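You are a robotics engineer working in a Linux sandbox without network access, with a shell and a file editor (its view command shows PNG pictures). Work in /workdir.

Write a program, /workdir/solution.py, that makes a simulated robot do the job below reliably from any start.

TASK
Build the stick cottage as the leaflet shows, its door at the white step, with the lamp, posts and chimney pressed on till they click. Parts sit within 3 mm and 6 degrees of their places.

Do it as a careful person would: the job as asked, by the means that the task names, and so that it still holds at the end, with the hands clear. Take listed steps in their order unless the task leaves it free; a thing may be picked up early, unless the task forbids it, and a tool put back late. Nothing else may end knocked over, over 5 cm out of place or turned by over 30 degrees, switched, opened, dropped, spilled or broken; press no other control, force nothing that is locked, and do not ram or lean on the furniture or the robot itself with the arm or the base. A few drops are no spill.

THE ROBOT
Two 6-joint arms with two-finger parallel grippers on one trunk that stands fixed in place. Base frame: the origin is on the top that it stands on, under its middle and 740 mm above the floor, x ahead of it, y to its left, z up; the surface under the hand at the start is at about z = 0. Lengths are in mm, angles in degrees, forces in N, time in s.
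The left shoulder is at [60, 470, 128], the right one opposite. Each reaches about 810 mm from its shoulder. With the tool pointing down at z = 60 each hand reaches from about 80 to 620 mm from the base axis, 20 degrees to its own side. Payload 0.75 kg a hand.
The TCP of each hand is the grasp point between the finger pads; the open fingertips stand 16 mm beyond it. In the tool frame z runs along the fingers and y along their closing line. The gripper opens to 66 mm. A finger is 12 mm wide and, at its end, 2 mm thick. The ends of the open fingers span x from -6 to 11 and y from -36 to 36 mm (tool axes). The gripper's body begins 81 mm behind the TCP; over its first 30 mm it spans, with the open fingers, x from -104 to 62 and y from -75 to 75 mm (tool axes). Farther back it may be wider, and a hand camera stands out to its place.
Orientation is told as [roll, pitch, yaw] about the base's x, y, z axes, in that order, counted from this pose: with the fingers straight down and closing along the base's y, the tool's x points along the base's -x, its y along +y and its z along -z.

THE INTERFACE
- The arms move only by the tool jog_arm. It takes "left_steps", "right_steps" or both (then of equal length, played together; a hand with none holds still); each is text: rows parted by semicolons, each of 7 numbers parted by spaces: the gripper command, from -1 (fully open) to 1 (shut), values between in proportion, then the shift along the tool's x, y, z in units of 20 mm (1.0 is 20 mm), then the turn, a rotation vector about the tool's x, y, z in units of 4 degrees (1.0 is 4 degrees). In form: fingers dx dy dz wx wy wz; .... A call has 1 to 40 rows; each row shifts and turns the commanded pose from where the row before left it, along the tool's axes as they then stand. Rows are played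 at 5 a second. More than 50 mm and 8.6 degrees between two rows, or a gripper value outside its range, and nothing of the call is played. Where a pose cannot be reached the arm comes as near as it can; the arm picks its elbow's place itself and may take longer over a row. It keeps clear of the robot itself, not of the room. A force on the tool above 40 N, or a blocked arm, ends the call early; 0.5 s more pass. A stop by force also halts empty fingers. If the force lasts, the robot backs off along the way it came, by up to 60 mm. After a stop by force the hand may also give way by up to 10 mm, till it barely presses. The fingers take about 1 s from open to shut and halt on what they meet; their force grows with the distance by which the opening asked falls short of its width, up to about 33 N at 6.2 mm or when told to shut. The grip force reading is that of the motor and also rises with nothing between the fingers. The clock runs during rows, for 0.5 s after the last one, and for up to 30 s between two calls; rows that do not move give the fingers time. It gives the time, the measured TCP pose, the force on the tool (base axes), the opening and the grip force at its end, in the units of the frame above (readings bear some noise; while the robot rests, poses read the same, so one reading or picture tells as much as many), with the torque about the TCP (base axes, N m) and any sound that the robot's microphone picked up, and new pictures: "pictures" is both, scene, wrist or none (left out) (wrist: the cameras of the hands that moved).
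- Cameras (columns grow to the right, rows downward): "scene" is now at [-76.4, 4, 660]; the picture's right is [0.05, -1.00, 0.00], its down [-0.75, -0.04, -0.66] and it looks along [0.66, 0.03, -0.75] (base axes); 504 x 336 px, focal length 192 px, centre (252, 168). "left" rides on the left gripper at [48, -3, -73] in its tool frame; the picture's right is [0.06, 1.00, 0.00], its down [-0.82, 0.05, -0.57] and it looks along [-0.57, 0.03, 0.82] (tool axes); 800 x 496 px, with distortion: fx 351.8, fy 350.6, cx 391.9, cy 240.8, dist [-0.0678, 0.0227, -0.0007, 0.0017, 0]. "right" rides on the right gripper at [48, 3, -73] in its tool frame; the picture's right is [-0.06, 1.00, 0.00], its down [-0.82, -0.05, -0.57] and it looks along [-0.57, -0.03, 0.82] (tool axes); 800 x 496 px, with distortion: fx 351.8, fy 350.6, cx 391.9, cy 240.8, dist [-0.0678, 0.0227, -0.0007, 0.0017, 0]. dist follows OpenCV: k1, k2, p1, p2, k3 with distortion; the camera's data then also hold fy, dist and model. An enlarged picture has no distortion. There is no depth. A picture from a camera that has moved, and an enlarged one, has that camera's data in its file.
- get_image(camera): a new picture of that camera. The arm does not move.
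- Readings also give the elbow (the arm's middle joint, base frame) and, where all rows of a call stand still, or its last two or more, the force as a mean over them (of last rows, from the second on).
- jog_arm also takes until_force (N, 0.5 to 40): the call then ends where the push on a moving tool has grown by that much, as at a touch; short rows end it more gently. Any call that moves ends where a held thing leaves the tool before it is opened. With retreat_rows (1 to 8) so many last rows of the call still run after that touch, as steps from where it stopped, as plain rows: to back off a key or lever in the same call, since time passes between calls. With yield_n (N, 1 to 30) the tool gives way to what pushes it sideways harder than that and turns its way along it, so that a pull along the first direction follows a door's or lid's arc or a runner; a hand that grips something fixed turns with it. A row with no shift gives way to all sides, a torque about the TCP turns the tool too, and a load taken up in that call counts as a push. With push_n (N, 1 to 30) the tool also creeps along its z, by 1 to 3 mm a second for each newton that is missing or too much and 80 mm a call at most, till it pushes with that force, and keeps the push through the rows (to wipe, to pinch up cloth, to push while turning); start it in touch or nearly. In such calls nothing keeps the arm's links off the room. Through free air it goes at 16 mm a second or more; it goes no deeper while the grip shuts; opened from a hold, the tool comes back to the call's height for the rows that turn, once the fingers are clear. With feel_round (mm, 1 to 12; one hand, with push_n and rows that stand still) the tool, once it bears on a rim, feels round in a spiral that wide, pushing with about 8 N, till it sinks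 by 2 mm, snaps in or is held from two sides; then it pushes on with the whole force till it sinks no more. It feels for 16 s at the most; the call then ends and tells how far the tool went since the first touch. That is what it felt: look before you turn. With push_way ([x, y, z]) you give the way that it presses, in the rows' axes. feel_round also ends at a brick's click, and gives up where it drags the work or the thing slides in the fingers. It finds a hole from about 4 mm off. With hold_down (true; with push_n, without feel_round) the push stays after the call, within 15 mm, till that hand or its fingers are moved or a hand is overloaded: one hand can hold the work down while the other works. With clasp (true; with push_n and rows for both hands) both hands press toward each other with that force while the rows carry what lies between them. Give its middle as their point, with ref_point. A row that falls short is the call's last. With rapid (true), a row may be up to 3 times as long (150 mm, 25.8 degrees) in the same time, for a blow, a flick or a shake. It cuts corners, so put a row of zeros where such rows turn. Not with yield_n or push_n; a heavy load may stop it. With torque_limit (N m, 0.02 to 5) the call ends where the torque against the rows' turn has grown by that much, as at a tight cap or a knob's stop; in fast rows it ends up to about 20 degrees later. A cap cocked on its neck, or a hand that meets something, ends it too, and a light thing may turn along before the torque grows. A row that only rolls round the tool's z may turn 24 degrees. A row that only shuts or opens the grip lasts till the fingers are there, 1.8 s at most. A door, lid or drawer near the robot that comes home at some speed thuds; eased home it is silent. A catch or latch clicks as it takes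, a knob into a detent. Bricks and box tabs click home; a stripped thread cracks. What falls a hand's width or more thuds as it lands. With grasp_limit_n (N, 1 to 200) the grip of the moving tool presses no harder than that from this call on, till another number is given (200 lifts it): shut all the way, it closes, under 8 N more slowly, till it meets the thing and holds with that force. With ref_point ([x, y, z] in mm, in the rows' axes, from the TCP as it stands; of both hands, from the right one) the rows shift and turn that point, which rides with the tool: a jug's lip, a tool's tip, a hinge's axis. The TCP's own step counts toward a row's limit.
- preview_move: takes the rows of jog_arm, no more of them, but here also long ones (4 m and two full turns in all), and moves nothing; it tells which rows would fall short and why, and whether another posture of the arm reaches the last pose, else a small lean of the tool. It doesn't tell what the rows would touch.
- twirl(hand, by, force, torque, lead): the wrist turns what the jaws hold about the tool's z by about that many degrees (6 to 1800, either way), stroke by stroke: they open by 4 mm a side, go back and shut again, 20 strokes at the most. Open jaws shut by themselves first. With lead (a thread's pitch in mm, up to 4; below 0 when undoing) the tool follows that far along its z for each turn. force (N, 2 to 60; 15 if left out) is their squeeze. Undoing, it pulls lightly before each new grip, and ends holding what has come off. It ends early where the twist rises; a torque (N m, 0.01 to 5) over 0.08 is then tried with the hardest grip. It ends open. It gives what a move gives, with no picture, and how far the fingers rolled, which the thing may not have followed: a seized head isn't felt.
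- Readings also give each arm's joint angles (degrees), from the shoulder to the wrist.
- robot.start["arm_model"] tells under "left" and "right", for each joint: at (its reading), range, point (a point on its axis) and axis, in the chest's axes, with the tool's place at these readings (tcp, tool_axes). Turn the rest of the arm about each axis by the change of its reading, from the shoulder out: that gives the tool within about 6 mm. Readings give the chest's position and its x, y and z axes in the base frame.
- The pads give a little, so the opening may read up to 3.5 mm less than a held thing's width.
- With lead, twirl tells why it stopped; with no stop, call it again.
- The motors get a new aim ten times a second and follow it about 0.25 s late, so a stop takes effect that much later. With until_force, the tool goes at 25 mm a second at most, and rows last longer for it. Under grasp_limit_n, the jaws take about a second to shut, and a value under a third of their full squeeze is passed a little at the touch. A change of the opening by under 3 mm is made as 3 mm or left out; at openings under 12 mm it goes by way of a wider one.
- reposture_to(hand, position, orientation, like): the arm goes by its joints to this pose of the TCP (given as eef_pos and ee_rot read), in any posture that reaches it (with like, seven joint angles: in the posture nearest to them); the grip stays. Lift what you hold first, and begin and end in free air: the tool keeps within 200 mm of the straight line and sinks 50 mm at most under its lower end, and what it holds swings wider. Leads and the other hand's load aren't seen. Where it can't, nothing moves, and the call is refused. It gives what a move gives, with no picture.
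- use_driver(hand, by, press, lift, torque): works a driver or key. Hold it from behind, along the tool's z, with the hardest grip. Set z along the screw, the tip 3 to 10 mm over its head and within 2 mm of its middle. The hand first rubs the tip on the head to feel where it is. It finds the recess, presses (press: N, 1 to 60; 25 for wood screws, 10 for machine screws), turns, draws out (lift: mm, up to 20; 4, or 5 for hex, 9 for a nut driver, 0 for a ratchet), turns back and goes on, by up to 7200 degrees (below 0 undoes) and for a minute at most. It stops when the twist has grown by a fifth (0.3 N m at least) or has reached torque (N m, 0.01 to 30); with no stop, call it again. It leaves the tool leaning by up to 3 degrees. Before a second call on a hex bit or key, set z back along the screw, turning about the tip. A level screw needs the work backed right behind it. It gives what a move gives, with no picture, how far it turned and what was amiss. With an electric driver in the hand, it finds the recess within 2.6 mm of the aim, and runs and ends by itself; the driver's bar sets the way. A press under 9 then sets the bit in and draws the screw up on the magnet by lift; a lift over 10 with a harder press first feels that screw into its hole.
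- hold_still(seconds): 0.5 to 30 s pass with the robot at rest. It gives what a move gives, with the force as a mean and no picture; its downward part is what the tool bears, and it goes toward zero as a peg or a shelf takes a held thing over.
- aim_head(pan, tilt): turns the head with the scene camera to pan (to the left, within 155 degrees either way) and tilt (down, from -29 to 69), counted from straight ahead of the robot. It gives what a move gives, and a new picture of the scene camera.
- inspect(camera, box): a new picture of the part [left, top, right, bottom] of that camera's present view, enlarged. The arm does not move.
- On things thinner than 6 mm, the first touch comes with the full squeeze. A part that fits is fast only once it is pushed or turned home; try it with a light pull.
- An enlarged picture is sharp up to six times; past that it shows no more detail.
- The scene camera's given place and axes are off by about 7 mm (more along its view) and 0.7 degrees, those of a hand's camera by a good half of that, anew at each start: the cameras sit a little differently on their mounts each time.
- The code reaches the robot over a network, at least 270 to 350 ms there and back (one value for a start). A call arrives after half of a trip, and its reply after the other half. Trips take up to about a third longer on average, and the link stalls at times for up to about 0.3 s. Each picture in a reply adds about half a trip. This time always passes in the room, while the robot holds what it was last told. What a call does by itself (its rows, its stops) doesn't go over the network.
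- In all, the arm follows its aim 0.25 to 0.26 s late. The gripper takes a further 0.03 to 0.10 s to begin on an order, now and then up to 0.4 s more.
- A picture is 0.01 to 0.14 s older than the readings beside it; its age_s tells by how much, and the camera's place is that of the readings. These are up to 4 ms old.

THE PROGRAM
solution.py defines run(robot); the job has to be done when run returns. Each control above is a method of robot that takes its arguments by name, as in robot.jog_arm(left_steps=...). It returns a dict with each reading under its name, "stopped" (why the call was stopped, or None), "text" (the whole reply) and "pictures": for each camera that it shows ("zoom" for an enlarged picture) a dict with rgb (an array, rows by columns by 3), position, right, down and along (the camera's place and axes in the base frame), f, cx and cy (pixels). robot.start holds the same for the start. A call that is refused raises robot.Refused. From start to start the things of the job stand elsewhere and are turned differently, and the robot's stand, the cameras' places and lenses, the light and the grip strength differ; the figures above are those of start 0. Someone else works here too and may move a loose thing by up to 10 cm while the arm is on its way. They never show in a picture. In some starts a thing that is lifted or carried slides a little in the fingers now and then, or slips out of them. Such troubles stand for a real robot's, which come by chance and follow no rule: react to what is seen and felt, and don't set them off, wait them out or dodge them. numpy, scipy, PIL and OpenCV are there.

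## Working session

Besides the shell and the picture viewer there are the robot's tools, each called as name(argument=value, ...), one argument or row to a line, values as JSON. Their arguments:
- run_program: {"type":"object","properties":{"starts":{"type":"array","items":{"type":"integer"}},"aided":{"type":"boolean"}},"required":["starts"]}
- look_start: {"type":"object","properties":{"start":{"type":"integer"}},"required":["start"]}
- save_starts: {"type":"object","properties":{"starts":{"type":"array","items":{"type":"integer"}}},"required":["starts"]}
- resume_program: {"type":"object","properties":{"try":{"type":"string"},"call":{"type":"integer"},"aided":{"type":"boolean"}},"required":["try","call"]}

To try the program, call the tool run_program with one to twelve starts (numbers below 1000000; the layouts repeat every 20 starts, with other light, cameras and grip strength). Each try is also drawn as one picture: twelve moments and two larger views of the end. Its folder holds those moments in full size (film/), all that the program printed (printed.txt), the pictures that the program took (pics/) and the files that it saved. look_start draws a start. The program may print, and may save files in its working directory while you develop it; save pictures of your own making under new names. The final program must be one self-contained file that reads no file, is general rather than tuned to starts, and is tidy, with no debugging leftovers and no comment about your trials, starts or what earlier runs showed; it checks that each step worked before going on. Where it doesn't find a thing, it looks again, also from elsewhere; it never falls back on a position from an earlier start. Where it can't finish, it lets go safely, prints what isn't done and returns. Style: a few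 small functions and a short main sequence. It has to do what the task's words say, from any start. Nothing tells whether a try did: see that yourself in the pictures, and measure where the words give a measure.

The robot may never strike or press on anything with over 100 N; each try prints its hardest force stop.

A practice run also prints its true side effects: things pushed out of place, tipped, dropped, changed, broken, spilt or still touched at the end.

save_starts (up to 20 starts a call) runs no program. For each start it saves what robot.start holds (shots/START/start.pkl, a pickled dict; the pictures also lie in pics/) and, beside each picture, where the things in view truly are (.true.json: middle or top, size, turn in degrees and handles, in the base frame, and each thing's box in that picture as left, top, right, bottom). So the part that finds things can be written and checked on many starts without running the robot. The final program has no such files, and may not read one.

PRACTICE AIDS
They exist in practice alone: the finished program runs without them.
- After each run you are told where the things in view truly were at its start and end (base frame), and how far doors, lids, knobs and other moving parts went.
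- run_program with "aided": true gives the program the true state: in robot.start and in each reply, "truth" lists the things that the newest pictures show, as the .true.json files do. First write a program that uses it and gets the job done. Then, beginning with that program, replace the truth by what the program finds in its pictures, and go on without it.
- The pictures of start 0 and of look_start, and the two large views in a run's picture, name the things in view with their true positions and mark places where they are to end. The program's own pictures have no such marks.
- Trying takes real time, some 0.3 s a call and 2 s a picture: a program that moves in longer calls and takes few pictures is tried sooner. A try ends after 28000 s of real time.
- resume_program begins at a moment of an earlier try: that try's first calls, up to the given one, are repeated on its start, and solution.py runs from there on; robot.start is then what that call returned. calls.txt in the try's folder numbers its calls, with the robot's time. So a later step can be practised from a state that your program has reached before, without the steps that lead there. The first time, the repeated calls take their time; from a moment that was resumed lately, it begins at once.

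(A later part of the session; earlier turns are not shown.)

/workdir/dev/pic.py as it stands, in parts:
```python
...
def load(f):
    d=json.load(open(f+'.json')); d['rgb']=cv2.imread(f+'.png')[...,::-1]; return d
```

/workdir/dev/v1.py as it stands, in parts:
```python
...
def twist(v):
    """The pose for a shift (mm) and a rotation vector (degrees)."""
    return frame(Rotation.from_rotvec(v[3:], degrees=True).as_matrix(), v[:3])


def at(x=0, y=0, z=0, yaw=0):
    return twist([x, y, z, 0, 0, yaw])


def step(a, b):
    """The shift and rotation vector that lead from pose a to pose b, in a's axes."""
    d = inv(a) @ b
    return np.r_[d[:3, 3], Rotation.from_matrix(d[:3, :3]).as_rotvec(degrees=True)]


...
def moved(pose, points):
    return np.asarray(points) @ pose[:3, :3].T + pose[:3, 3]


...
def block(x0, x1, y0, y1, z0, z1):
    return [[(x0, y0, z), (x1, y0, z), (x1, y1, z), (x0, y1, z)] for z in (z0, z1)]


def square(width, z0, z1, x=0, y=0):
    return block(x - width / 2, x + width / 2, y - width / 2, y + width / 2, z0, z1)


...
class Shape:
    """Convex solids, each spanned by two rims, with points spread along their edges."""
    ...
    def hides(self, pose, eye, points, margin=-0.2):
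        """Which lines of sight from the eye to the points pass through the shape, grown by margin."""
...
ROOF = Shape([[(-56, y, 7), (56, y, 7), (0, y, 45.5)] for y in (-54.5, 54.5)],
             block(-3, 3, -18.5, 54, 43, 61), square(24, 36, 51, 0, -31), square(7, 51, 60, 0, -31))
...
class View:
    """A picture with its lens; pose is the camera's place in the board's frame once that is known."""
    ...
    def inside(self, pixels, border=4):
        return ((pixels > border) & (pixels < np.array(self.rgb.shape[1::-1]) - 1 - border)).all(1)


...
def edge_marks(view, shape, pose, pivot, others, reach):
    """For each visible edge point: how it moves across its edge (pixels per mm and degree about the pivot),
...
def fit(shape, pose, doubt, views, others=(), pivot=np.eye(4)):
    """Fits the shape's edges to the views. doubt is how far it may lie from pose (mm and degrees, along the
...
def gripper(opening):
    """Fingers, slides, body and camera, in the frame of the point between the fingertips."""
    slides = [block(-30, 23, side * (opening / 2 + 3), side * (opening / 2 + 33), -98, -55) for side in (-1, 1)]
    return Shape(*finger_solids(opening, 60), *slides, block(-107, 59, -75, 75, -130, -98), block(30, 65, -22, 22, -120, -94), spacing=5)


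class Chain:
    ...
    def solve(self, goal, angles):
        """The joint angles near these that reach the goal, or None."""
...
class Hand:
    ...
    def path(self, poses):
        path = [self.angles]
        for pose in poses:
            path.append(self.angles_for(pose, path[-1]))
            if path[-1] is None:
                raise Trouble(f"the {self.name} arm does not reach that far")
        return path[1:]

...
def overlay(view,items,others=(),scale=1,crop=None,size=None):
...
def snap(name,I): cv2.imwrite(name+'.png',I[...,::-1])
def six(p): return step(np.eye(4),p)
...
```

```bash
cd /workdir && cat /tmp/d1.py | head -30; cat py; cat > dev/off.py <<'E'
# offline helpers
import sys; sys.path.insert(0,'/workdir/dev')
from v1 import *
def unpack(d):
    rgb=cv2.imdecode(d['rgb'],1)
    pic=dict(rgb=rgb,f=d['focal'],fy=d['lens'][1,1],cx=d['lens'][0,2],cy=d['lens'][1,2],dist=d['dist'],right=[1,0,0],down=[0,1,0],along=[0,0,1],position=[0,0,0])
    return View(pic,d['pose'])
def sets(run): return pickle.load(open(f'/workdir/runs/{run}/sets.pkl','rb'))
E
cat > /tmp/a.py <<'E'
exec(open('/workdir/dev/off.py').read())
for r in ('028_start15','028_start4'):
    for i,s in enumerate(sets(r)):
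        if s['name'] in('roof',): print(r,i,s['tag'],s['name'],len(s['views']),six(s['pose']),six(s['plot']))
S=sets('028_start15')
s=S[-1]
V=[unpack(v) for v in s['views']]
for k,v in enumerate(V): snap(f'/tmp/r{k}',overlay(v,[(ROOF,s['pose'])],scale=2))
E
./py /tmp/a.py
```

```text
import sys,glob,pickle; sys.path.insert(0,'/workdir/dev')
from v1 import *
SH={'lamp':LAMP,'post':POST,'wall':WALL,'roof':ROOF,'chimney':CHIMNEY}
def undump(f):
    name,d,pose,others=pickle.load(open(f,'rb'))
    pic=dict(rgb=d['rgb'],f=d['focal'],fy=d['lens'][1,1],cx=d['lens'][0,2],cy=d['lens'][1,2],dist=d['dist'],right=[1,0,0],down=[0,1,0],along=[0,0,1],position=[0,0,0])
    return name,View(pic,d['pose']),SH[name.split()[-1]],pose,[(Shape(*s,spacing=20),p) for s,p in others]
if __name__=='__main__':
    out=[]
    for f in sys.argv[1:]:
        name,v,shape,pose,others=undump(f)
        spots,sign=evidence(v,others,5)
        inner,outer,near=[shape.hides(pose,v.pose[:3,3],spots,m) for m in (-1.5,1.5,8)]
        I=v.rgb.astype(np.uint8).copy(); px=v.pixels(spots)
        for u in px[inner&(sign<0)]: cv2.circle(I,tuple(int(x) for x in u),2,(255,0,255),-1)
        for u in px[near&~outer&(sign>0)]: cv2.circle(I,tuple(int(x) for x in u),2,(0,255,0),-1)
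        out.append(I)
    snap('/tmp/d1',np.hstack(out))
#!/bin/bash
PYTHONPATH=$PYTHONPATH:/workdir/dev:/workdir exec python3 "$@"
028_start15 59 spot roof 1 [  46.68 -194.51   19.25    0.38   -1.32   -0.09] [-3.96  5.33 18.69  0.02  0.    0.91]
028_start15 60 spot roof 1 [  46.46 -194.35   19.24    0.59   -1.47   -0.18] [-3.96  5.33 18.69  0.02  0.    0.91]
028_start15 61 measure roof 3 [ -0.33   5.94 104.88  -1.3   -1.23   0.96] [-3.98  5.11 18.69  0.01  0.    0.81]
028_start15 62 measure roof 3 [ -3.67   5.12 105.49  -0.14  -0.7    0.83] [-4.03  5.13 18.69  0.01 -0.    0.81]
028_start15 63 in roof 3 [-3.66  6.75 94.75  1.01 -1.06  0.89] [-4.01  4.99 18.7   0.01 -0.    0.74]
028_start15 64 final roof 3 [-3.99  5.02 94.2   0.02 -0.    0.84] [-3.99  5.04 18.7   0.02 -0.    0.84]
028_start4 61 spot roof 1 [  45.75 -192.19   19.34    0.18   -0.9     0.07] [-15.8  -11.29  18.63  -0.07  -0.04   5.8 ]
028_start4 62 spot roof 1 [  46.46 -193.88   18.57    0.69   -1.51   -0.05] [-15.8  -11.29  18.63  -0.07  -0.04   5.8 ]
028_start4 63 measure roof 3 [-13.61  -9.4  107.08   0.39  -1.04   5.72] [-15.82 -11.17  18.63  -0.07  -0.05   5.92]
028_start4 64 measure roof 3 [-15.86 -13.15 105.28  -0.76   0.08   5.66] [-15.82 -11.16  18.63  -0.07  -0.05   5.9 ]
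028_start4 65 measure roof 3 [-15.61 -10.31 106.74   0.07  -0.48   5.82] [-15.78 -11.12  18.63  -0.08  -0.06   5.92]
028_start4 66 in roof 3 [-16.26 -11.13  94.88  -0.04  -0.44   5.67] [-15.73 -11.09  18.63  -0.08  -0.06   5.9 ]
028_start4 67 final roof 3 [-15.9  -11.06  94.13  -0.08  -0.07   5.97] [-15.8  -11.15  18.63  -0.08  -0.07   5.97]
```

View /tmp/r0.png

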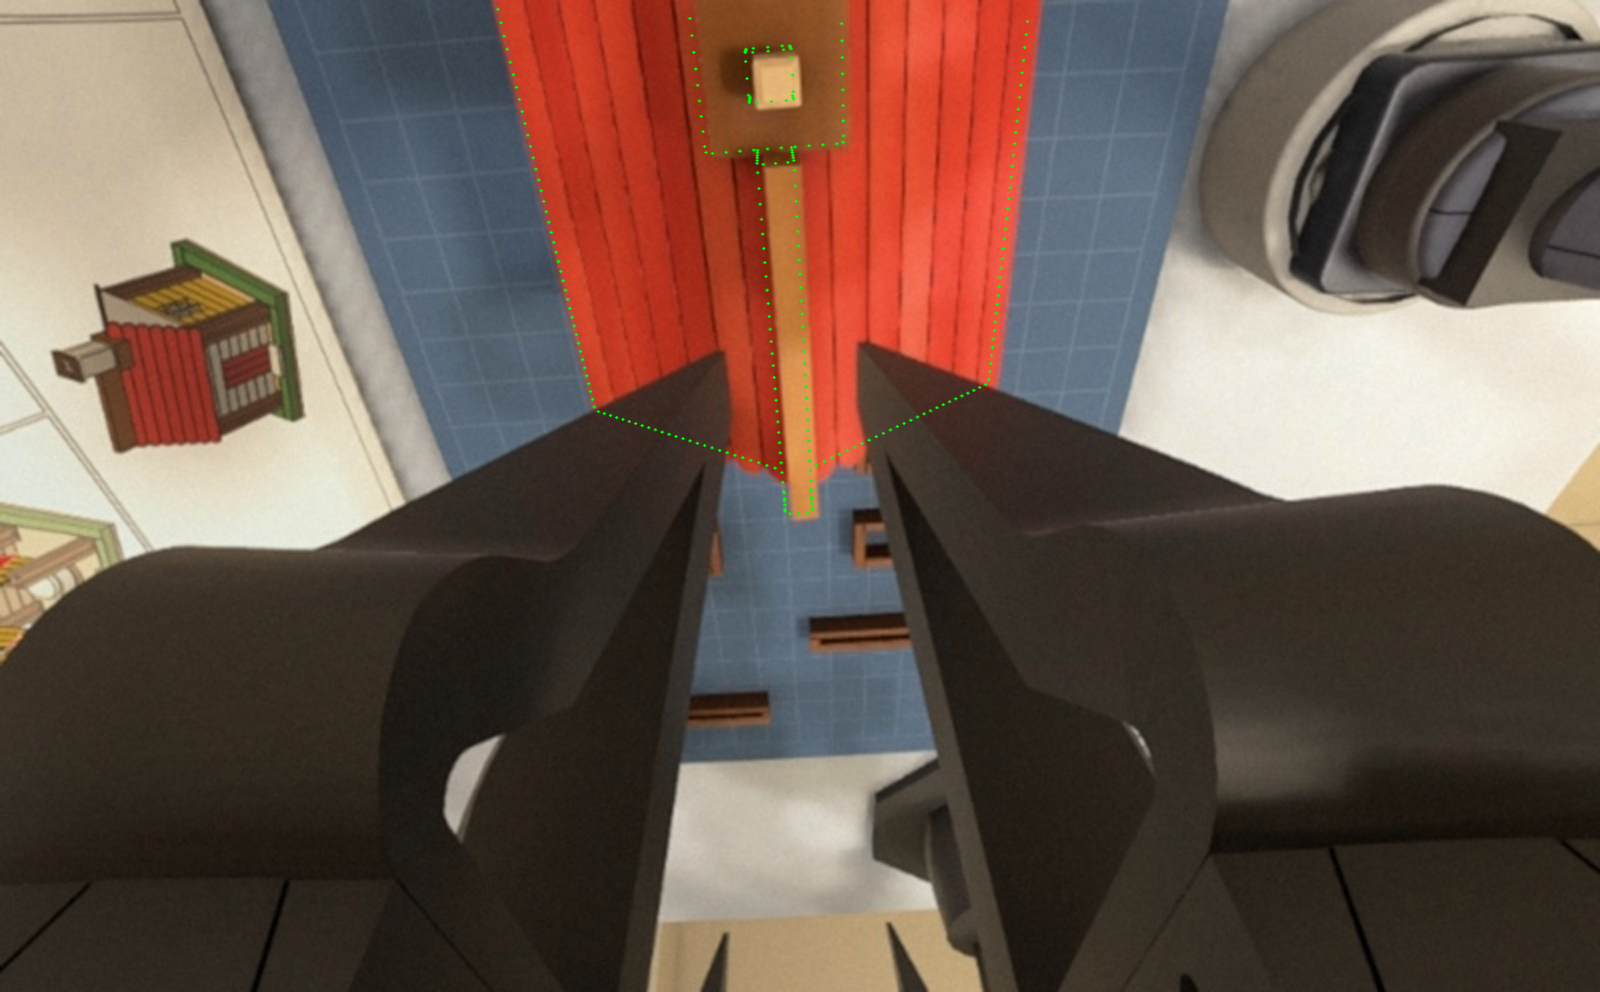

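View /tmp/r1.png

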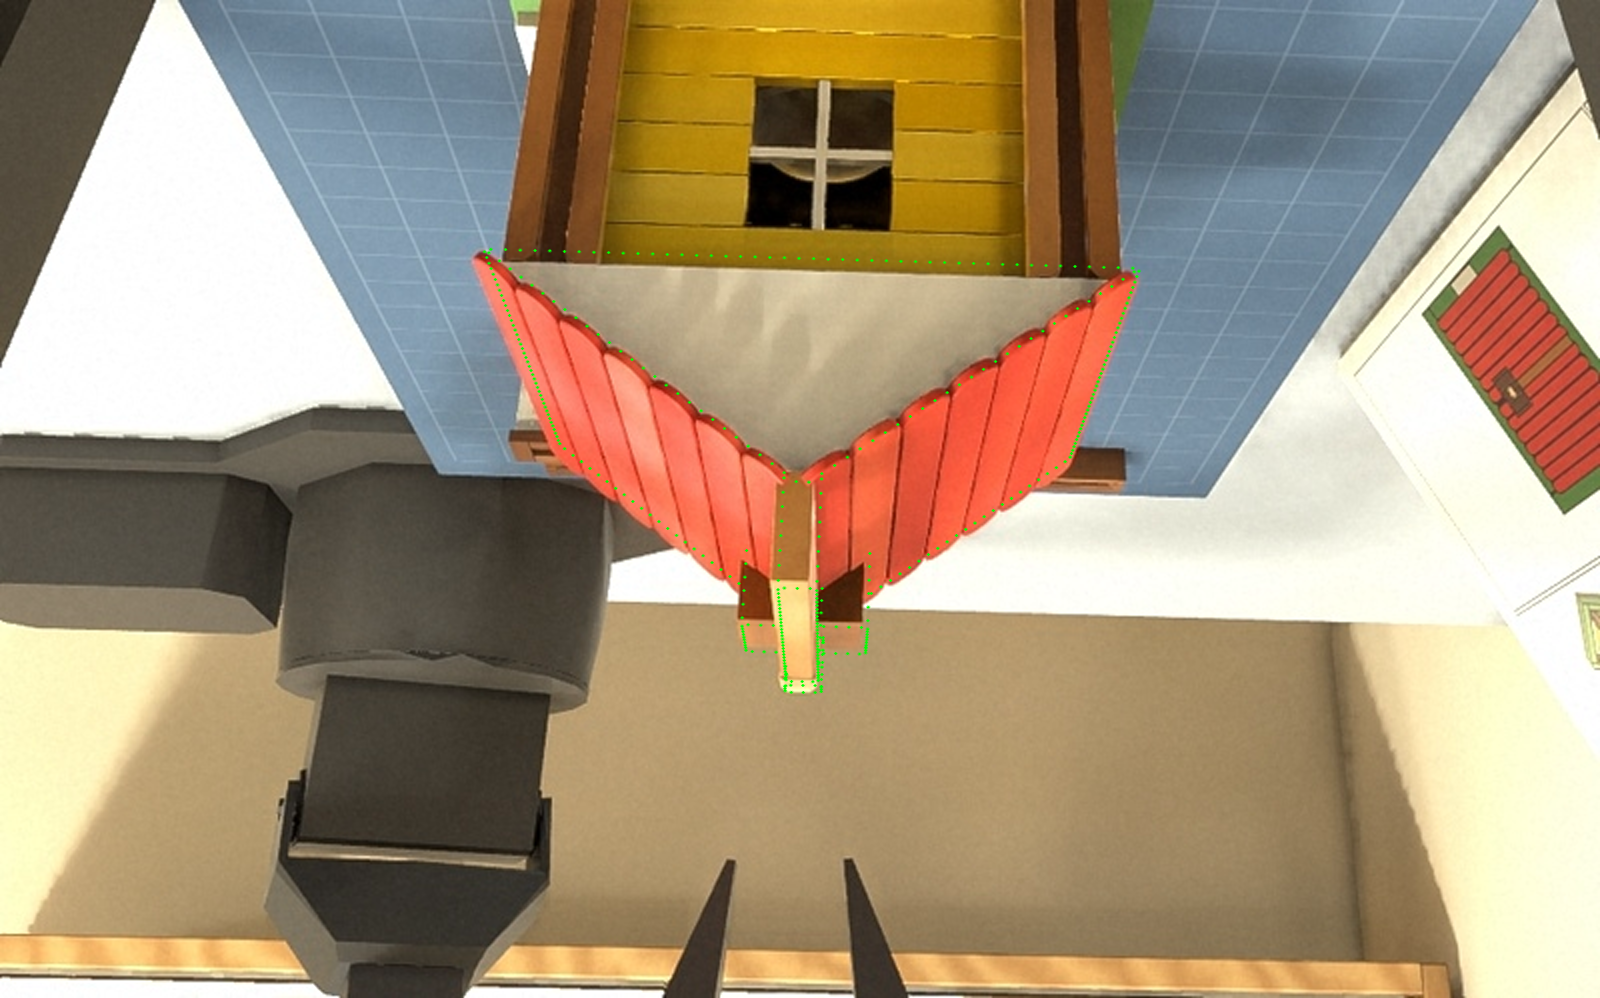

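View /tmp/r2.png

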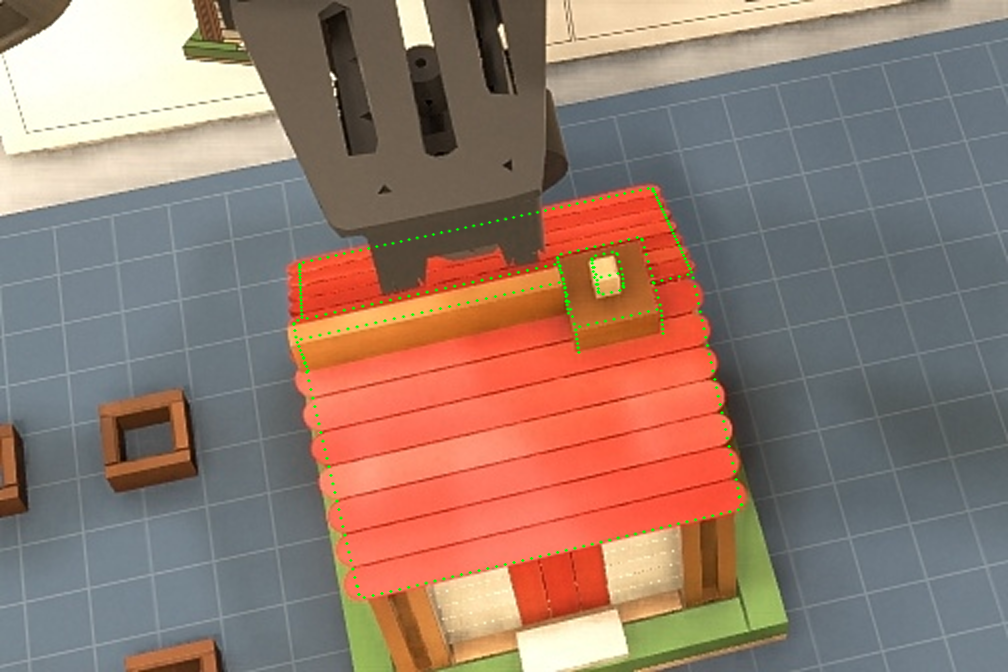

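```bash
cd /workdir && cat > dev/calib.py <<'E'
exec(open('/workdir/dev/off.py').read())
def edges_of(solids):
    solids=[np.array(s,float) for s in solids]
    e=[(a,b) for s in solids for rim in s for a,b in zip(rim,np.roll(rim,1,0))]
    e+=[p for s in solids if s.shape[1]<=4 for p in zip(*s)]
    return np.array(e)
def marks(view,shape,pose,others,dP,reach):
    points,eye=moved(pose,shape.points),view.pose[:3,3]
    pixels=view.pixels(points); tangent=view.pixels(moved(pose,shape.points+shape.tangents))-pixels
    scale=view.focal/norm(points-eye,axis=1)
    seen=view.inside(pixels)&(norm(tangent,axis=1)>0.12*scale)&~shape.hides(pose,eye,points)
    for o,p in others: seen&=~o.hides(p,eye,points)
    if not seen.any(): return None
    slope,off,st=edge_marks(view,shape,pose,pose,others,reach)
    t=tangent[seen]/norm(tangent[seen],axis=1)[:,None]; n=t[:,::-1]*[-1,1]
    J=np.array([((view.pixels(moved(pose,shape.points+0.1*d)[seen])-pixels[seen])*n).sum(1)/0.1 for d in dP]).T
    return slope,J,n*view.focal*np.radians(1),off,st,scale[seen],seen
def calibrate(make,theta,sigma,data,spacing=2.0,cam=0.06,widths=(1.0,.8,.6,.5,.4,.3,.3,.25,.25,.25)):
    """data: dicts views, pose, doubt, others"""
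    names=list(theta); th0=np.array([theta[k] for k in names],float); th=th0.copy(); sg=np.array([sigma.get(k,1.5) for k in names])
    nv=sum(len(d['views']) for d in data); N=len(th)+6*len(data)+2*nv
    prior=np.r_[sg,np.concatenate([d['doubt'] for d in data]),np.full(2*nv,cam)]; x=np.zeros(N)
    for w in widths:
        mk=lambda t:make(**dict(zip(names,t)))
        shape=Shape(*mk(th),spacing=spacing); E0=edges_of(mk(th)); cnt=[int(np.ceil(norm(b-a)/spacing)) for a,b in E0]
        pts=lambda E:np.array([a+(b-a)*(i+.5)/c for (a,b),c in zip(E,cnt) for i in range(c)])
        dP=[(pts(edges_of(mk(th+0.01*u)))-shape.points)/0.01 for u in np.eye(len(th))]
        H=np.diag(prior**-2.); g=-x/prior**2; iv=len(th)+6*len(data); hit=np.zeros(len(shape.points)); tot=hit.copy()
        for i,d in enumerate(data):
            for v in d['views']:
                m=marks(v,shape,d['pose'],d['others'],dP,3)
                if m is not None:
                    s,J,C,off,st,sc,seen=m; wd=np.maximum(w*sc,0.7)[:,None]
                    match=st*np.exp(-.5*(off/wd)**2); total=match.sum(1)+0.08
                    A=np.zeros((len(s),N)); A[:,:len(th)]=J; A[:,len(th)+6*i:len(th)+6*i+6]=s; A[:,iv:iv+2]=C
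                    W=0.3/wd[:,0]**2; H+=(A.T*(match.sum(1)/total*W))@A; g+=A.T@((match*off).sum(1)/total*W)
                    hit[seen]+=total>0.2; tot[seen]+=1
                iv+=2
        dx=np.linalg.solve(H,g)*1.0; x+=dx; th=th+dx[:len(th)]; iv=len(th)+6*len(data)
        for i,d in enumerate(data):
            d['pose']=d['pose']@twist(dx[len(th)+6*i:len(th)+6*i+6])
            for v in d['views']: v.pose=v.pose@twist([0,0,0,dx[iv+1],-dx[iv],0]); iv+=2
    sd=np.sqrt(np.diag(inv(H)))
    print({k:f'{t:.2f}±{s:.2f}' for k,t,s in zip(names,th,sd)},'share',round(hit.sum()/tot.sum(),2))
    print('cam',x[len(th)+6*len(data):].reshape(-1,2).T)
    k=0; E=edges_of(mk(th)); per=[]
    for (a,b),c in zip(E,cnt): per.append((a.round(1),b.round(1),int(tot[k:k+c].sum()),round(hit[k:k+c].sum()/max(tot[k:k+c].sum(),1),2))); k+=c
    return dict(zip(names,th)),per
def hands(s): return [(gripper(w),p) for _,w,p in s['hands']]
E
cat > /tmp/b.py <<'E'
exec(open('/workdir/dev/calib.py').read())
def make(ex,ez,top,ly,gx,gz,gy,rw,r0,r1,rz,bw,by,bz,pw,pz):
    sl=(top-ez)/ex
    slabs=[[[(s*ex,y,ez),(s*(ex-1.1),y,ez-1.6),(0,y,top-2.4),(0,y,top)] for y in (-ly,ly)] for s in (-1,1)]
    return [*slabs,[[(-gx,y,gz),(gx,y,gz),(0,y,top-1.5)] for y in (-gy,gy)],block(-rw,rw,r0,r1,41,rz),square(bw,35,bz,0,by),square(pw,bz,pz,0,by)]
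th=dict(ex=57,ez=7,top=45.5,ly=56.5,gx=54,gz=8,gy=54,rw=3,r0=-18.5,r1=54,rz=60.5,bw=24,by=-31,bz=51,pw=7,pz=60)
data=[]
for r in ('028_start15','028_start4'):
    for s in sets(r):
        if s['name']!='roof': continue
        pose=s['pose']; doubt=[1.5,1.5,1.5,1.5,1.5,1.5]
        if s['tag']=='spot': pose=at(*pose[:2,3],19,six(pose)[5]); doubt=[1.5,1.5,.3,.15,.15,1.5]
        if s['tag']=='final': doubt=[1.5,1.5,1,.15,.15,1.5]
        data.append(dict(views=[unpack(v) for v in s['views']],pose=pose,doubt=doubt,others=hands(s),s=s))
th,per=calibrate(make,th,{},data,widths=(1.2,1.2,1,1,.8,.8,.6,.6,.5,.4,.3,.3,.25,.25,.25))
for d in data: print(d['s']['tag'],step(d['s']['plot'],d['pose']) if d['s']['tag']!='spot' else six(d['pose']))
for p in per:
    if p[2]>40: print(*p)
sh=Shape(*make(**th))
for n,i in (('a',5),('b',-1)):
    d=data[i]
    for k,v in enumerate(d['views']): snap(f'/tmp/r{n}{k}',overlay(v,[(sh,d['pose'])],d['others'],scale=2))
E
time ./py /tmp/b.py
```

```text
{'ex': '55.75±0.02', 'ez': '10.99±0.16', 'top': '50.13±0.16', 'ly': '57.07±0.03', 'gx': '55.35±0.02', 'gz': '11.99±0.16', 'gy': '55.95±0.07', 'rw': '2.96±0.01', 'r0': '-18.70±0.09', 'r1': '55.47±0.09', 'rz': '63.53±0.16', 'bw': '23.82±0.05', 'by': '-30.62±0.05', 'bz': '53.64±0.16', 'pw': '7.10±0.05', 'pz': '62.51±0.17'} share 0.66
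cam [[-0.01 -0.01 -0.03 -0.06  0.02 -0.08 -0.08  0.02 -0.03 -0.05 -0.02  0.03  0.03 -0.05 -0.    0.01 -0.12  0.03  0.05 -0.09  0.06  0.03 -0.11  0.06  0.05 -0.06  0.07  0.07 -0.09  0.08 -0.04]
 [ 0.08  0.03  0.03  0.22  0.04 -0.01  0.25  0.03  0.03  0.22  0.05  0.12 -0.48  0.2  -0.02 -0.01 -0.02  0.1   0.04  0.01  0.    0.07 -0.05  0.14  0.1  -0.07  0.13  0.03 -0.02 -0.06  0.05]]
spot [  45.29 -195.74   20.35    0.02   -0.04   -0.04]
spot [  44.98 -195.93   19.63    0.02   -0.07   -0.03]
measure [ 4.06  1.8  81.77  0.36 -1.43  0.4 ]
measure [ 0.72  1.5  82.34  1.54 -0.91  0.25]
in [ 0.82  1.62 71.49  1.49 -1.33  0.3 ]
final [-1.02 -0.38 76.25 -0.32 -0.03  0.13]
spot [  44.76 -197.8    19.2    -0.18    0.05    0.11]
spot [  44.81 -197.81   18.77    0.01    0.05    0.13]
measure [ 2.31  0.05 85.76 -0.28 -0.9  -0.03]
measure [ 0.13 -1.8  84.14 -0.15 -0.22 -0.19]
measure [ 0.18  0.58 85.26  0.09 -0.26 -0.  ]
in [-0.45  0.38 72.93  0.24 -0.44 -0.03]
final [ 0.06 -1.13 73.27  0.32 -0.86 -0.27]
[-55.8 -57.1  11. ] [  0.  -57.1  50.1] 444 0.46
[  0.  -57.1  47.7] [-54.7 -57.1   9.4] 232 0.51
[-55.8  57.1  11. ] [ 0.  57.1 50.1] 801 0.43
[ 0.  57.1 47.7] [-54.7  57.1   9.4] 595 0.36
[ 55.8 -57.1  11. ] [  0.  -57.1  50.1] 290 0.77
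[55.8 57.1 11. ] [ 0.  57.1 50.1] 616 0.53
[ 0.  57.1 47.7] [54.7 57.1  9.4] 306 0.62
[-55.3 -56.   12. ] [  0.  -56.   48.6] 270 0.27
[  0.  -56.   48.6] [ 55.3 -56.   12. ] 151 0.86
[-55.3  56.   12. ] [ 0.  56.  48.6] 369 0.28
[55.3 56.  12. ] [-55.3  56.   12. ] 500 0.41
[ 0.  56.  48.6] [55.3 56.  12. ] 287 0.39
[ -3.  -18.7  63.5] [-3.  55.5 63.5] 1000 0.9
[  3.  -18.7  63.5] [ -3.  -18.7  63.5] 64 0.52
[ 3.  55.5 63.5] [  3.  -18.7  63.5] 948 0.82
[-3.  55.5 63.5] [ 3.  55.5 63.5] 84 0.43
[-11.9 -42.5  53.6] [-11.9 -18.7  53.6] 249 0.42
[ 11.9 -42.5  53.6] [-11.9 -42.5  53.6] 86 0.62
[ 11.9 -18.7  53.6] [ 11.9 -42.5  53.6] 255 0.86
[-11.9 -18.7  53.6] [ 11.9 -18.7  53.6] 236 0.49
[  3.5 -34.2  53.6] [ -3.5 -34.2  53.6] 57 0.72
[ -3.5 -34.2  62.5] [ -3.5 -27.1  62.5] 92 0.86
[  3.5 -34.2  62.5] [ -3.5 -34.2  62.5] 80 0.57
[  3.5 -27.1  62.5] [  3.5 -34.2  62.5] 64 0.92
[ -3.5 -27.1  62.5] [  3.5 -27.1  62.5] 80 0.64
[-55.8 -57.1  11. ] [-55.8  57.1  11. ] 1357 0.85
[-54.7 -57.1   9.4] [-54.7  57.1   9.4] 299 0.89
[  0.  -57.1  50.1] [ 0.  57.1 50.1] 60 0.18
[ 55.8 -57.1  11. ] [55.8 57.1 11. ] 1111 0.9
[  0.  -57.1  50.1] [ 0.  57.1 50.1] 60 0.18
[-55.3 -56.   12. ] [-55.3  56.   12. ] 1474 0.58
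[ 55.3 -56.   12. ] [55.3 56.  12. ] 1163 0.85
[ -3.  -18.7  41. ] [ -3.  -18.7  63.5] 116 0.63
[  3.  -18.7  41. ] [  3.  -18.7  63.5] 102 0.68
[ 3.  55.5 41. ] [ 3.  55.5 63.5] 124 0.92
[-3.  55.5 41. ] [-3.  55.5 63.5] 163 0.88
[-11.9 -42.5  35. ] [-11.9 -42.5  53.6] 43 0.51
[ 11.9 -42.5  35. ] [ 11.9 -42.5  53.6] 52 0.81
[ 11.9 -18.7  35. ] [ 11.9 -18.7  53.6] 71 0.83
[-11.9 -18.7  35. ] [-11.9 -18.7  53.6] 81 0.54
[ -3.5 -34.2  53.6] [ -3.5 -34.2  62.5] 54 0.89
[  3.5 -34.2  53.6] [  3.5 -34.2  62.5] 47 0.81
[  3.5 -27.1  53.6] [  3.5 -27.1  62.5] 56 0.79
[ -3.5 -27.1  53.6] [ -3.5 -27.1  62.5] 67 0.69
real	0m13.338s
user	0m21.787s
sys	0m1.539s
```

```bash
cd /workdir && ./py - <<'E'
import cv2,numpy as np
for n in 'ab':
    I=[cv2.imread(f'/tmp/r{n}{k}.png') for k in range(3)]
    print([i.shape for i in I])
    a=I[0][:700,400:1200]; b=I[1][50:750,400:1200]; c=cv2.copyMakeBorder(I[2][:,150:850],0,700-I[2].shape[0],0,0,0)
    cv2.imwrite(f'/tmp/r{n}.png',np.hstack([a,b,c]))
E
```

```text
[(992, 1600, 3), (998, 1600, 3), (672, 1008, 3)]
[(992, 1600, 3), (998, 1600, 3), (672, 1008, 3)]
```

View /tmp/rb.png

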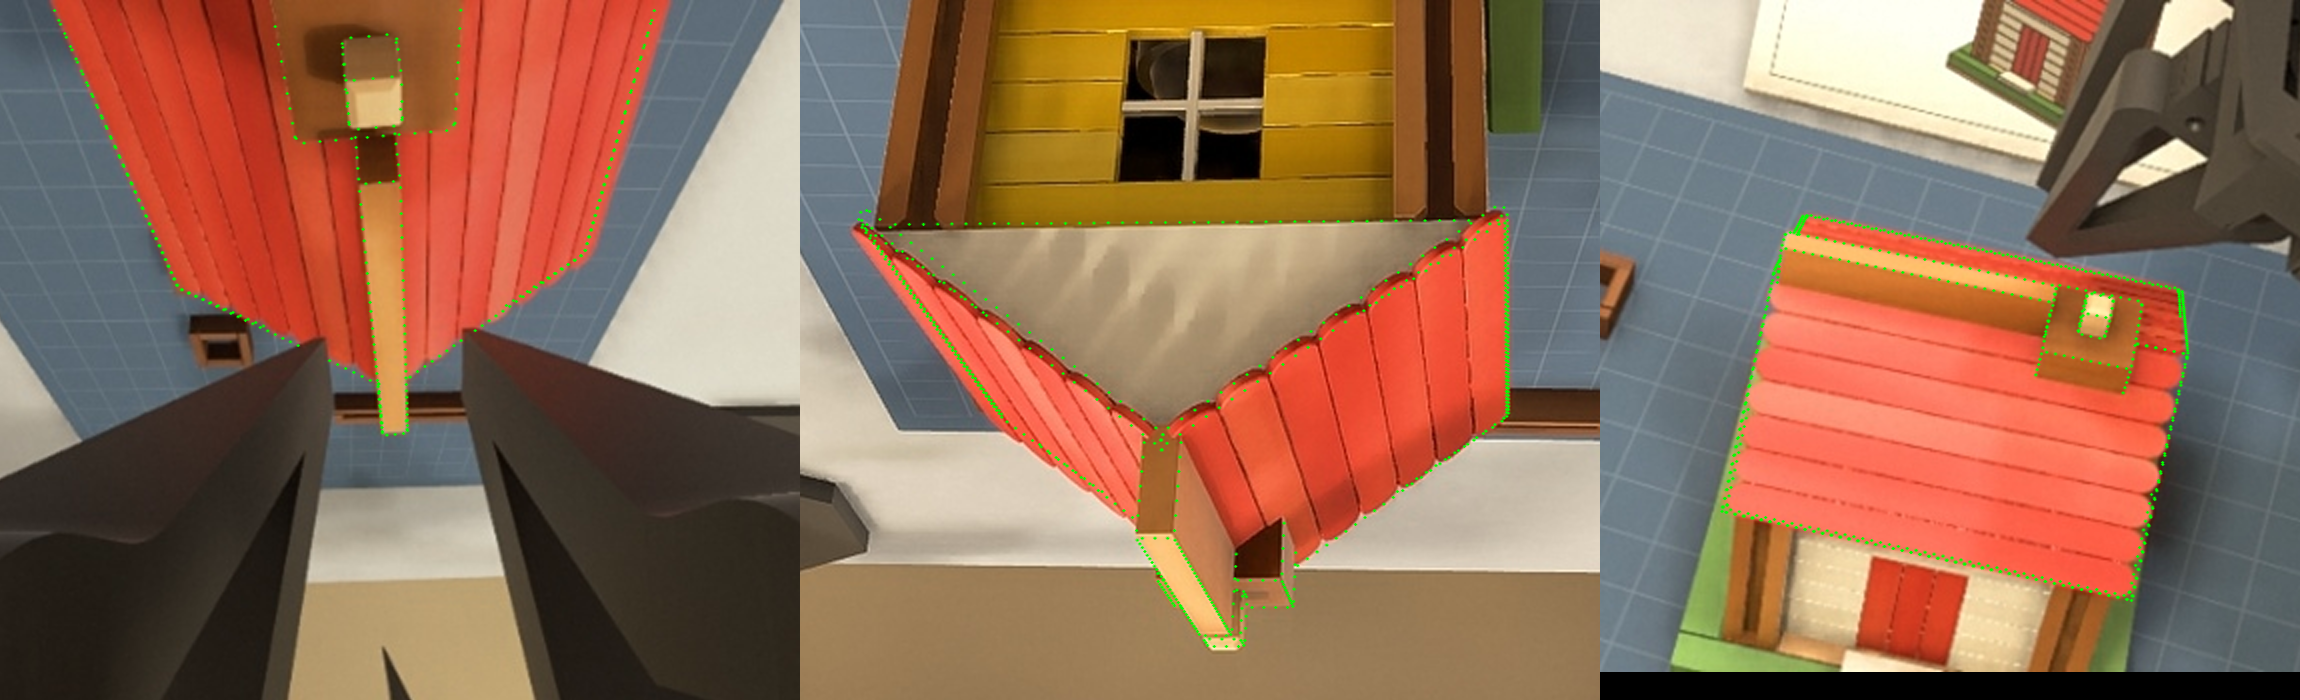

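```bash
cd /workdir && cat > /tmp/b.py <<'E'
exec(open('/workdir/dev/calib.py').read())
def make(ex,ez,top,ly,gx,gz,gy,rw,r0,r1,rz,bw,by,bz,pw,pz):
    slabs=[[[(s*ex,y,ez),(s*(ex-1.1),y,ez-1.6),(0,y,top-2.4),(0,y,top)] for y in (-ly,ly)] for s in (-1,1)]
    return [*slabs,[[(-gx,y,gz),(gx,y,gz),(0,y,top-2)] for y in (-gy,gy)],block(-rw,rw,r0,r1,41,rz),square(bw,35,bz,0,by),square(pw,bz,pz,0,by)]
th=dict(ex=57.5,ez=7,top=47.5,ly=57,gx=53,gz=8.5,gy=54,rw=3,r0=-19,r1=55,rz=61,bw=24,by=-31,bz=51,pw=7,pz=60)
data=[]
for r in ('028_start15','028_start4'):
    for s in sets(r):
        if s['name']!='roof': continue
        pose=s['pose']; doubt=[1.5,1.5,1.5,1.5,1.5,1.5]
        views=[unpack(v) for v in s['views']]
        if s['tag']=='spot': pose=at(*pose[:2,3],22,six(pose)[5]); doubt=[1.5,1.5,2,.1,.1,1.5]
        if s['tag']=='final': pose=at(*pose[:3,3],six(pose)[5]); doubt=[1.5,1.5,1,.1,.1,1.5]
        core=Shape(*make(**th)[3:],spacing=1.5)
        pose,share=fit(core,pose,doubt,views,hands(s)+[(Shape(*make(**th)[:3]),pose)]); print(s['tag'],share,step(s['pose'],pose))
        data.append(dict(views=views,pose=pose,doubt=[1,1,1,.1,.1,1] if s['tag'] in('spot','final') else [1]*6,others=hands(s),s=s))
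th,per=calibrate(make,th,dict(bz=.01,by=.01),data,widths=(1,1,.8,.8,.6,.6,.5,.4,.3,.3,.25,.25,.25))
for d in data: print(d['s']['tag'],step(d['s']['plot'],d['pose']) if d['s']['tag']!='spot' else six(d['pose']))
for p in per:
    if p[2]>40: print(*p)
sh=Shape(*make(**th))
for n,i in (('a',5),('b',-1)):
    d=data[i]
    I=[overlay(v,[(sh,d['pose'])],d['others'],scale=2) for v in d['views']]
    snap(f'/tmp/r{n}',np.hstack([I[0][:700,400:1200],I[1][50:750,400:1200],cv2.copyMakeBorder(I[2][:,150:850],0,700-I[2].shape[0],0,0,0)]))
E
time ./py /tmp/b.py; ./py -c "
import cv2,numpy as np
cv2.imwrite('/tmp/rb.png',np.vstack([cv2.imread('/tmp/ra.png'),cv2.imread('/tmp/rb.png')]))"
```

```text
spot 0.863013698630137 [-1.39 -0.39  0.14 -0.39  1.32  0.03]
spot 0.84375 [-1.43 -0.43 -0.59 -0.56  1.44  0.05]
measure 0.7516483516483516 [-2.29  1.18  0.6   1.23  2.3   0.2 ]
measure 0.7218543046357616 [-2.17  1.23  0.32  1.28  2.19  0.22]
in 0.7370786516853932 [-2.15  0.01  0.3   0.03  2.17  0.14]
final 0.8442408376963351 [-1.01  1.02 -0.49  0.03 -0.04  0.21]
spot 0.95 [-0.96 -2.85 -0.99 -0.17  0.9   0.02]
spot 0.908675799086758 [-1.58 -0.72 -0.15 -0.61  1.53  0.14]
measure 0.7745454545454545 [-1.35 -1.97  0.42 -1.11  1.34  0.11]
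measure 0.7490974729241877 [-0.83 -0.27  0.03 -0.11  0.8  -0.02]
measure 0.6672794117647058 [-1.04 -0.82  0.21 -0.47  1.06  0.01]
in 0.794392523364486 [-0.91 -0.25 -0.21 -0.25  0.87  0.07]
final 0.8870748299319728 [-0.64 -0.73 -0.48  0.07 -0.04 -0.27]
{'ex': '56.76±0.02', 'ez': '9.50±0.05', 'top': '47.41±0.06', 'ly': '56.84±0.03', 'gx': '52.48±0.26', 'gz': '9.28±0.33', 'gy': '52.88±0.85', 'rw': '3.01±0.01', 'r0': '-18.91±0.07', 'r1': '55.28±0.08', 'rz': '60.99±0.05', 'bw': '23.90±0.04', 'by': '-31.00±0.01', 'bz': '51.00±0.01', 'pw': '7.13±0.04', 'pz': '59.92±0.08'} share 0.81
cam [[-0.01 -0.01  0.01  0.03  0.04 -0.01  0.03  0.    0.02  0.03  0.01  0.03  0.01 -0.01  0.01  0.   -0.01  0.04 -0.02  0.02  0.06 -0.04 -0.01  0.07 -0.02  0.04  0.07  0.   -0.02  0.04 -0.01]
 [-0.03 -0.02  0.02 -0.06  0.    0.01 -0.05  0.    0.02 -0.04 -0.    0.02 -0.06  0.   -0.02 -0.01  0.06 -0.07  0.04  0.09 -0.16  0.07  0.03 -0.03  0.1   0.01 -0.03  0.03 -0.01 -0.02  0.04]]
spot [  45.31 -194.95   19.12   -0.09   -0.03   -0.06]
spot [  45.07 -194.92   18.86   -0.03   -0.05   -0.09]
measure [ 1.89  1.93 87.01  0.03  0.52  0.33]
measure [-1.33  1.13 87.48  1.16  0.98  0.21]
in [-1.27  1.72 76.68  1.1   0.58  0.24]
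final [-0.98  0.92 75.29  0.12 -0.07  0.16]
spot [  44.78 -195.23   18.43   -0.05    0.04    0.12]
spot [  44.84 -194.94   18.71    0.04    0.06    0.11]
measure [ 0.94 -0.9  89.33 -0.61  0.39 -0.05]
measure [-1.18 -2.64 87.63 -0.47  1.06 -0.2 ]
measure [-1.15 -0.3  88.77 -0.22  1.03 -0.  ]
in [-1.83 -0.52 76.5  -0.09  0.91 -0.06]
final [-0.71 -0.77 75.39  0.14 -0.02 -0.27]
[-56.8 -56.8   9.5] [  0.  -56.8  47.4] 504 0.68
[  0.  -56.8  45. ] [-55.7 -56.8   7.9] 232 0.49
[-56.8  56.8   9.5] [ 0.  56.8 47.4] 799 0.72
[ 0.  56.8 45. ] [-55.7  56.8   7.9] 593 0.72
[ 56.8 -56.8   9.5] [  0.  -56.8  47.4] 313 0.81
[56.8 56.8  9.5] [ 0.  56.8 47.4] 608 0.63
[ 0.  56.8 45. ] [55.7 56.8  7.9] 306 0.67
[-52.5  52.9   9.3] [ 0.  52.9 45.4] 62 0.95
[52.5 52.9  9.3] [-52.5  52.9   9.3] 477 0.98
[ -3.  -18.9  61. ] [-3.  55.3 61. ] 1000 0.91
[  3.  -18.9  61. ] [ -3.  -18.9  61. ] 88 0.69
[ 3.  55.3 61. ] [  3.  -18.9  61. ] 947 0.93
[-3.  55.3 61. ] [ 3.  55.3 61. ] 112 1.0
[-11.9 -42.9  51. ] [-11.9 -19.   51. ] 245 0.76
[ 11.9 -42.9  51. ] [-11.9 -42.9  51. ] 80 0.78
[ 11.9 -19.   51. ] [ 11.9 -42.9  51. ] 252 0.9
[-11.9 -19.   51. ] [ 11.9 -19.   51. ] 236 0.7
[ -3.6 -34.6  51. ] [ -3.6 -27.4  51. ] 52 0.85
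[  3.6 -34.6  51. ] [ -3.6 -34.6  51. ] 56 0.88
[ -3.6 -34.6  59.9] [ -3.6 -27.4  59.9] 92 0.89
[  3.6 -34.6  59.9] [ -3.6 -34.6  59.9] 80 0.57
[  3.6 -27.4  59.9] [  3.6 -34.6  59.9] 65 0.98
[ -3.6 -27.4  59.9] [  3.6 -27.4  59.9] 80 0.89
[-56.8 -56.8   9.5] [-56.8  56.8   9.5] 1498 0.94
[-55.7 -56.8   7.9] [-55.7  56.8   7.9] 294 0.88
[  0.  -56.8  47.4] [ 0.  56.8 47.4] 53 0.11
[ 56.8 -56.8   9.5] [56.8 56.8  9.5] 1178 0.96
[  0.  -56.8  47.4] [ 0.  56.8 47.4] 53 0.11
[ -3.  -18.9  41. ] [ -3.  -18.9  61. ] 115 0.65
[  3.  -18.9  41. ] [  3.  -18.9  61. ] 108 0.79
[ 3.  55.3 41. ] [ 3.  55.3 61. ] 117 0.82
[-3.  55.3 41. ] [-3.  55.3 61. ] 188 0.85
[-11.9 -42.9  35. ] [-11.9 -42.9  51. ] 49 0.49
[ 11.9 -42.9  35. ] [ 11.9 -42.9  51. ] 49 0.78
[ 11.9 -19.   35. ] [ 11.9 -19.   51. ] 80 0.76
[-11.9 -19.   35. ] [-11.9 -19.   51. ] 92 0.57
[ -3.6 -34.6  51. ] [ -3.6 -34.6  59.9] 51 0.88
[  3.6 -34.6  51. ] [  3.6 -34.6  59.9] 47 0.91
[  3.6 -27.4  51. ] [  3.6 -27.4  59.9] 43 0.79
[ -3.6 -27.4  51. ] [ -3.6 -27.4  59.9] 76 0.76
real	0m12.661s
user	0m19.415s
sys	0m1.626s
```

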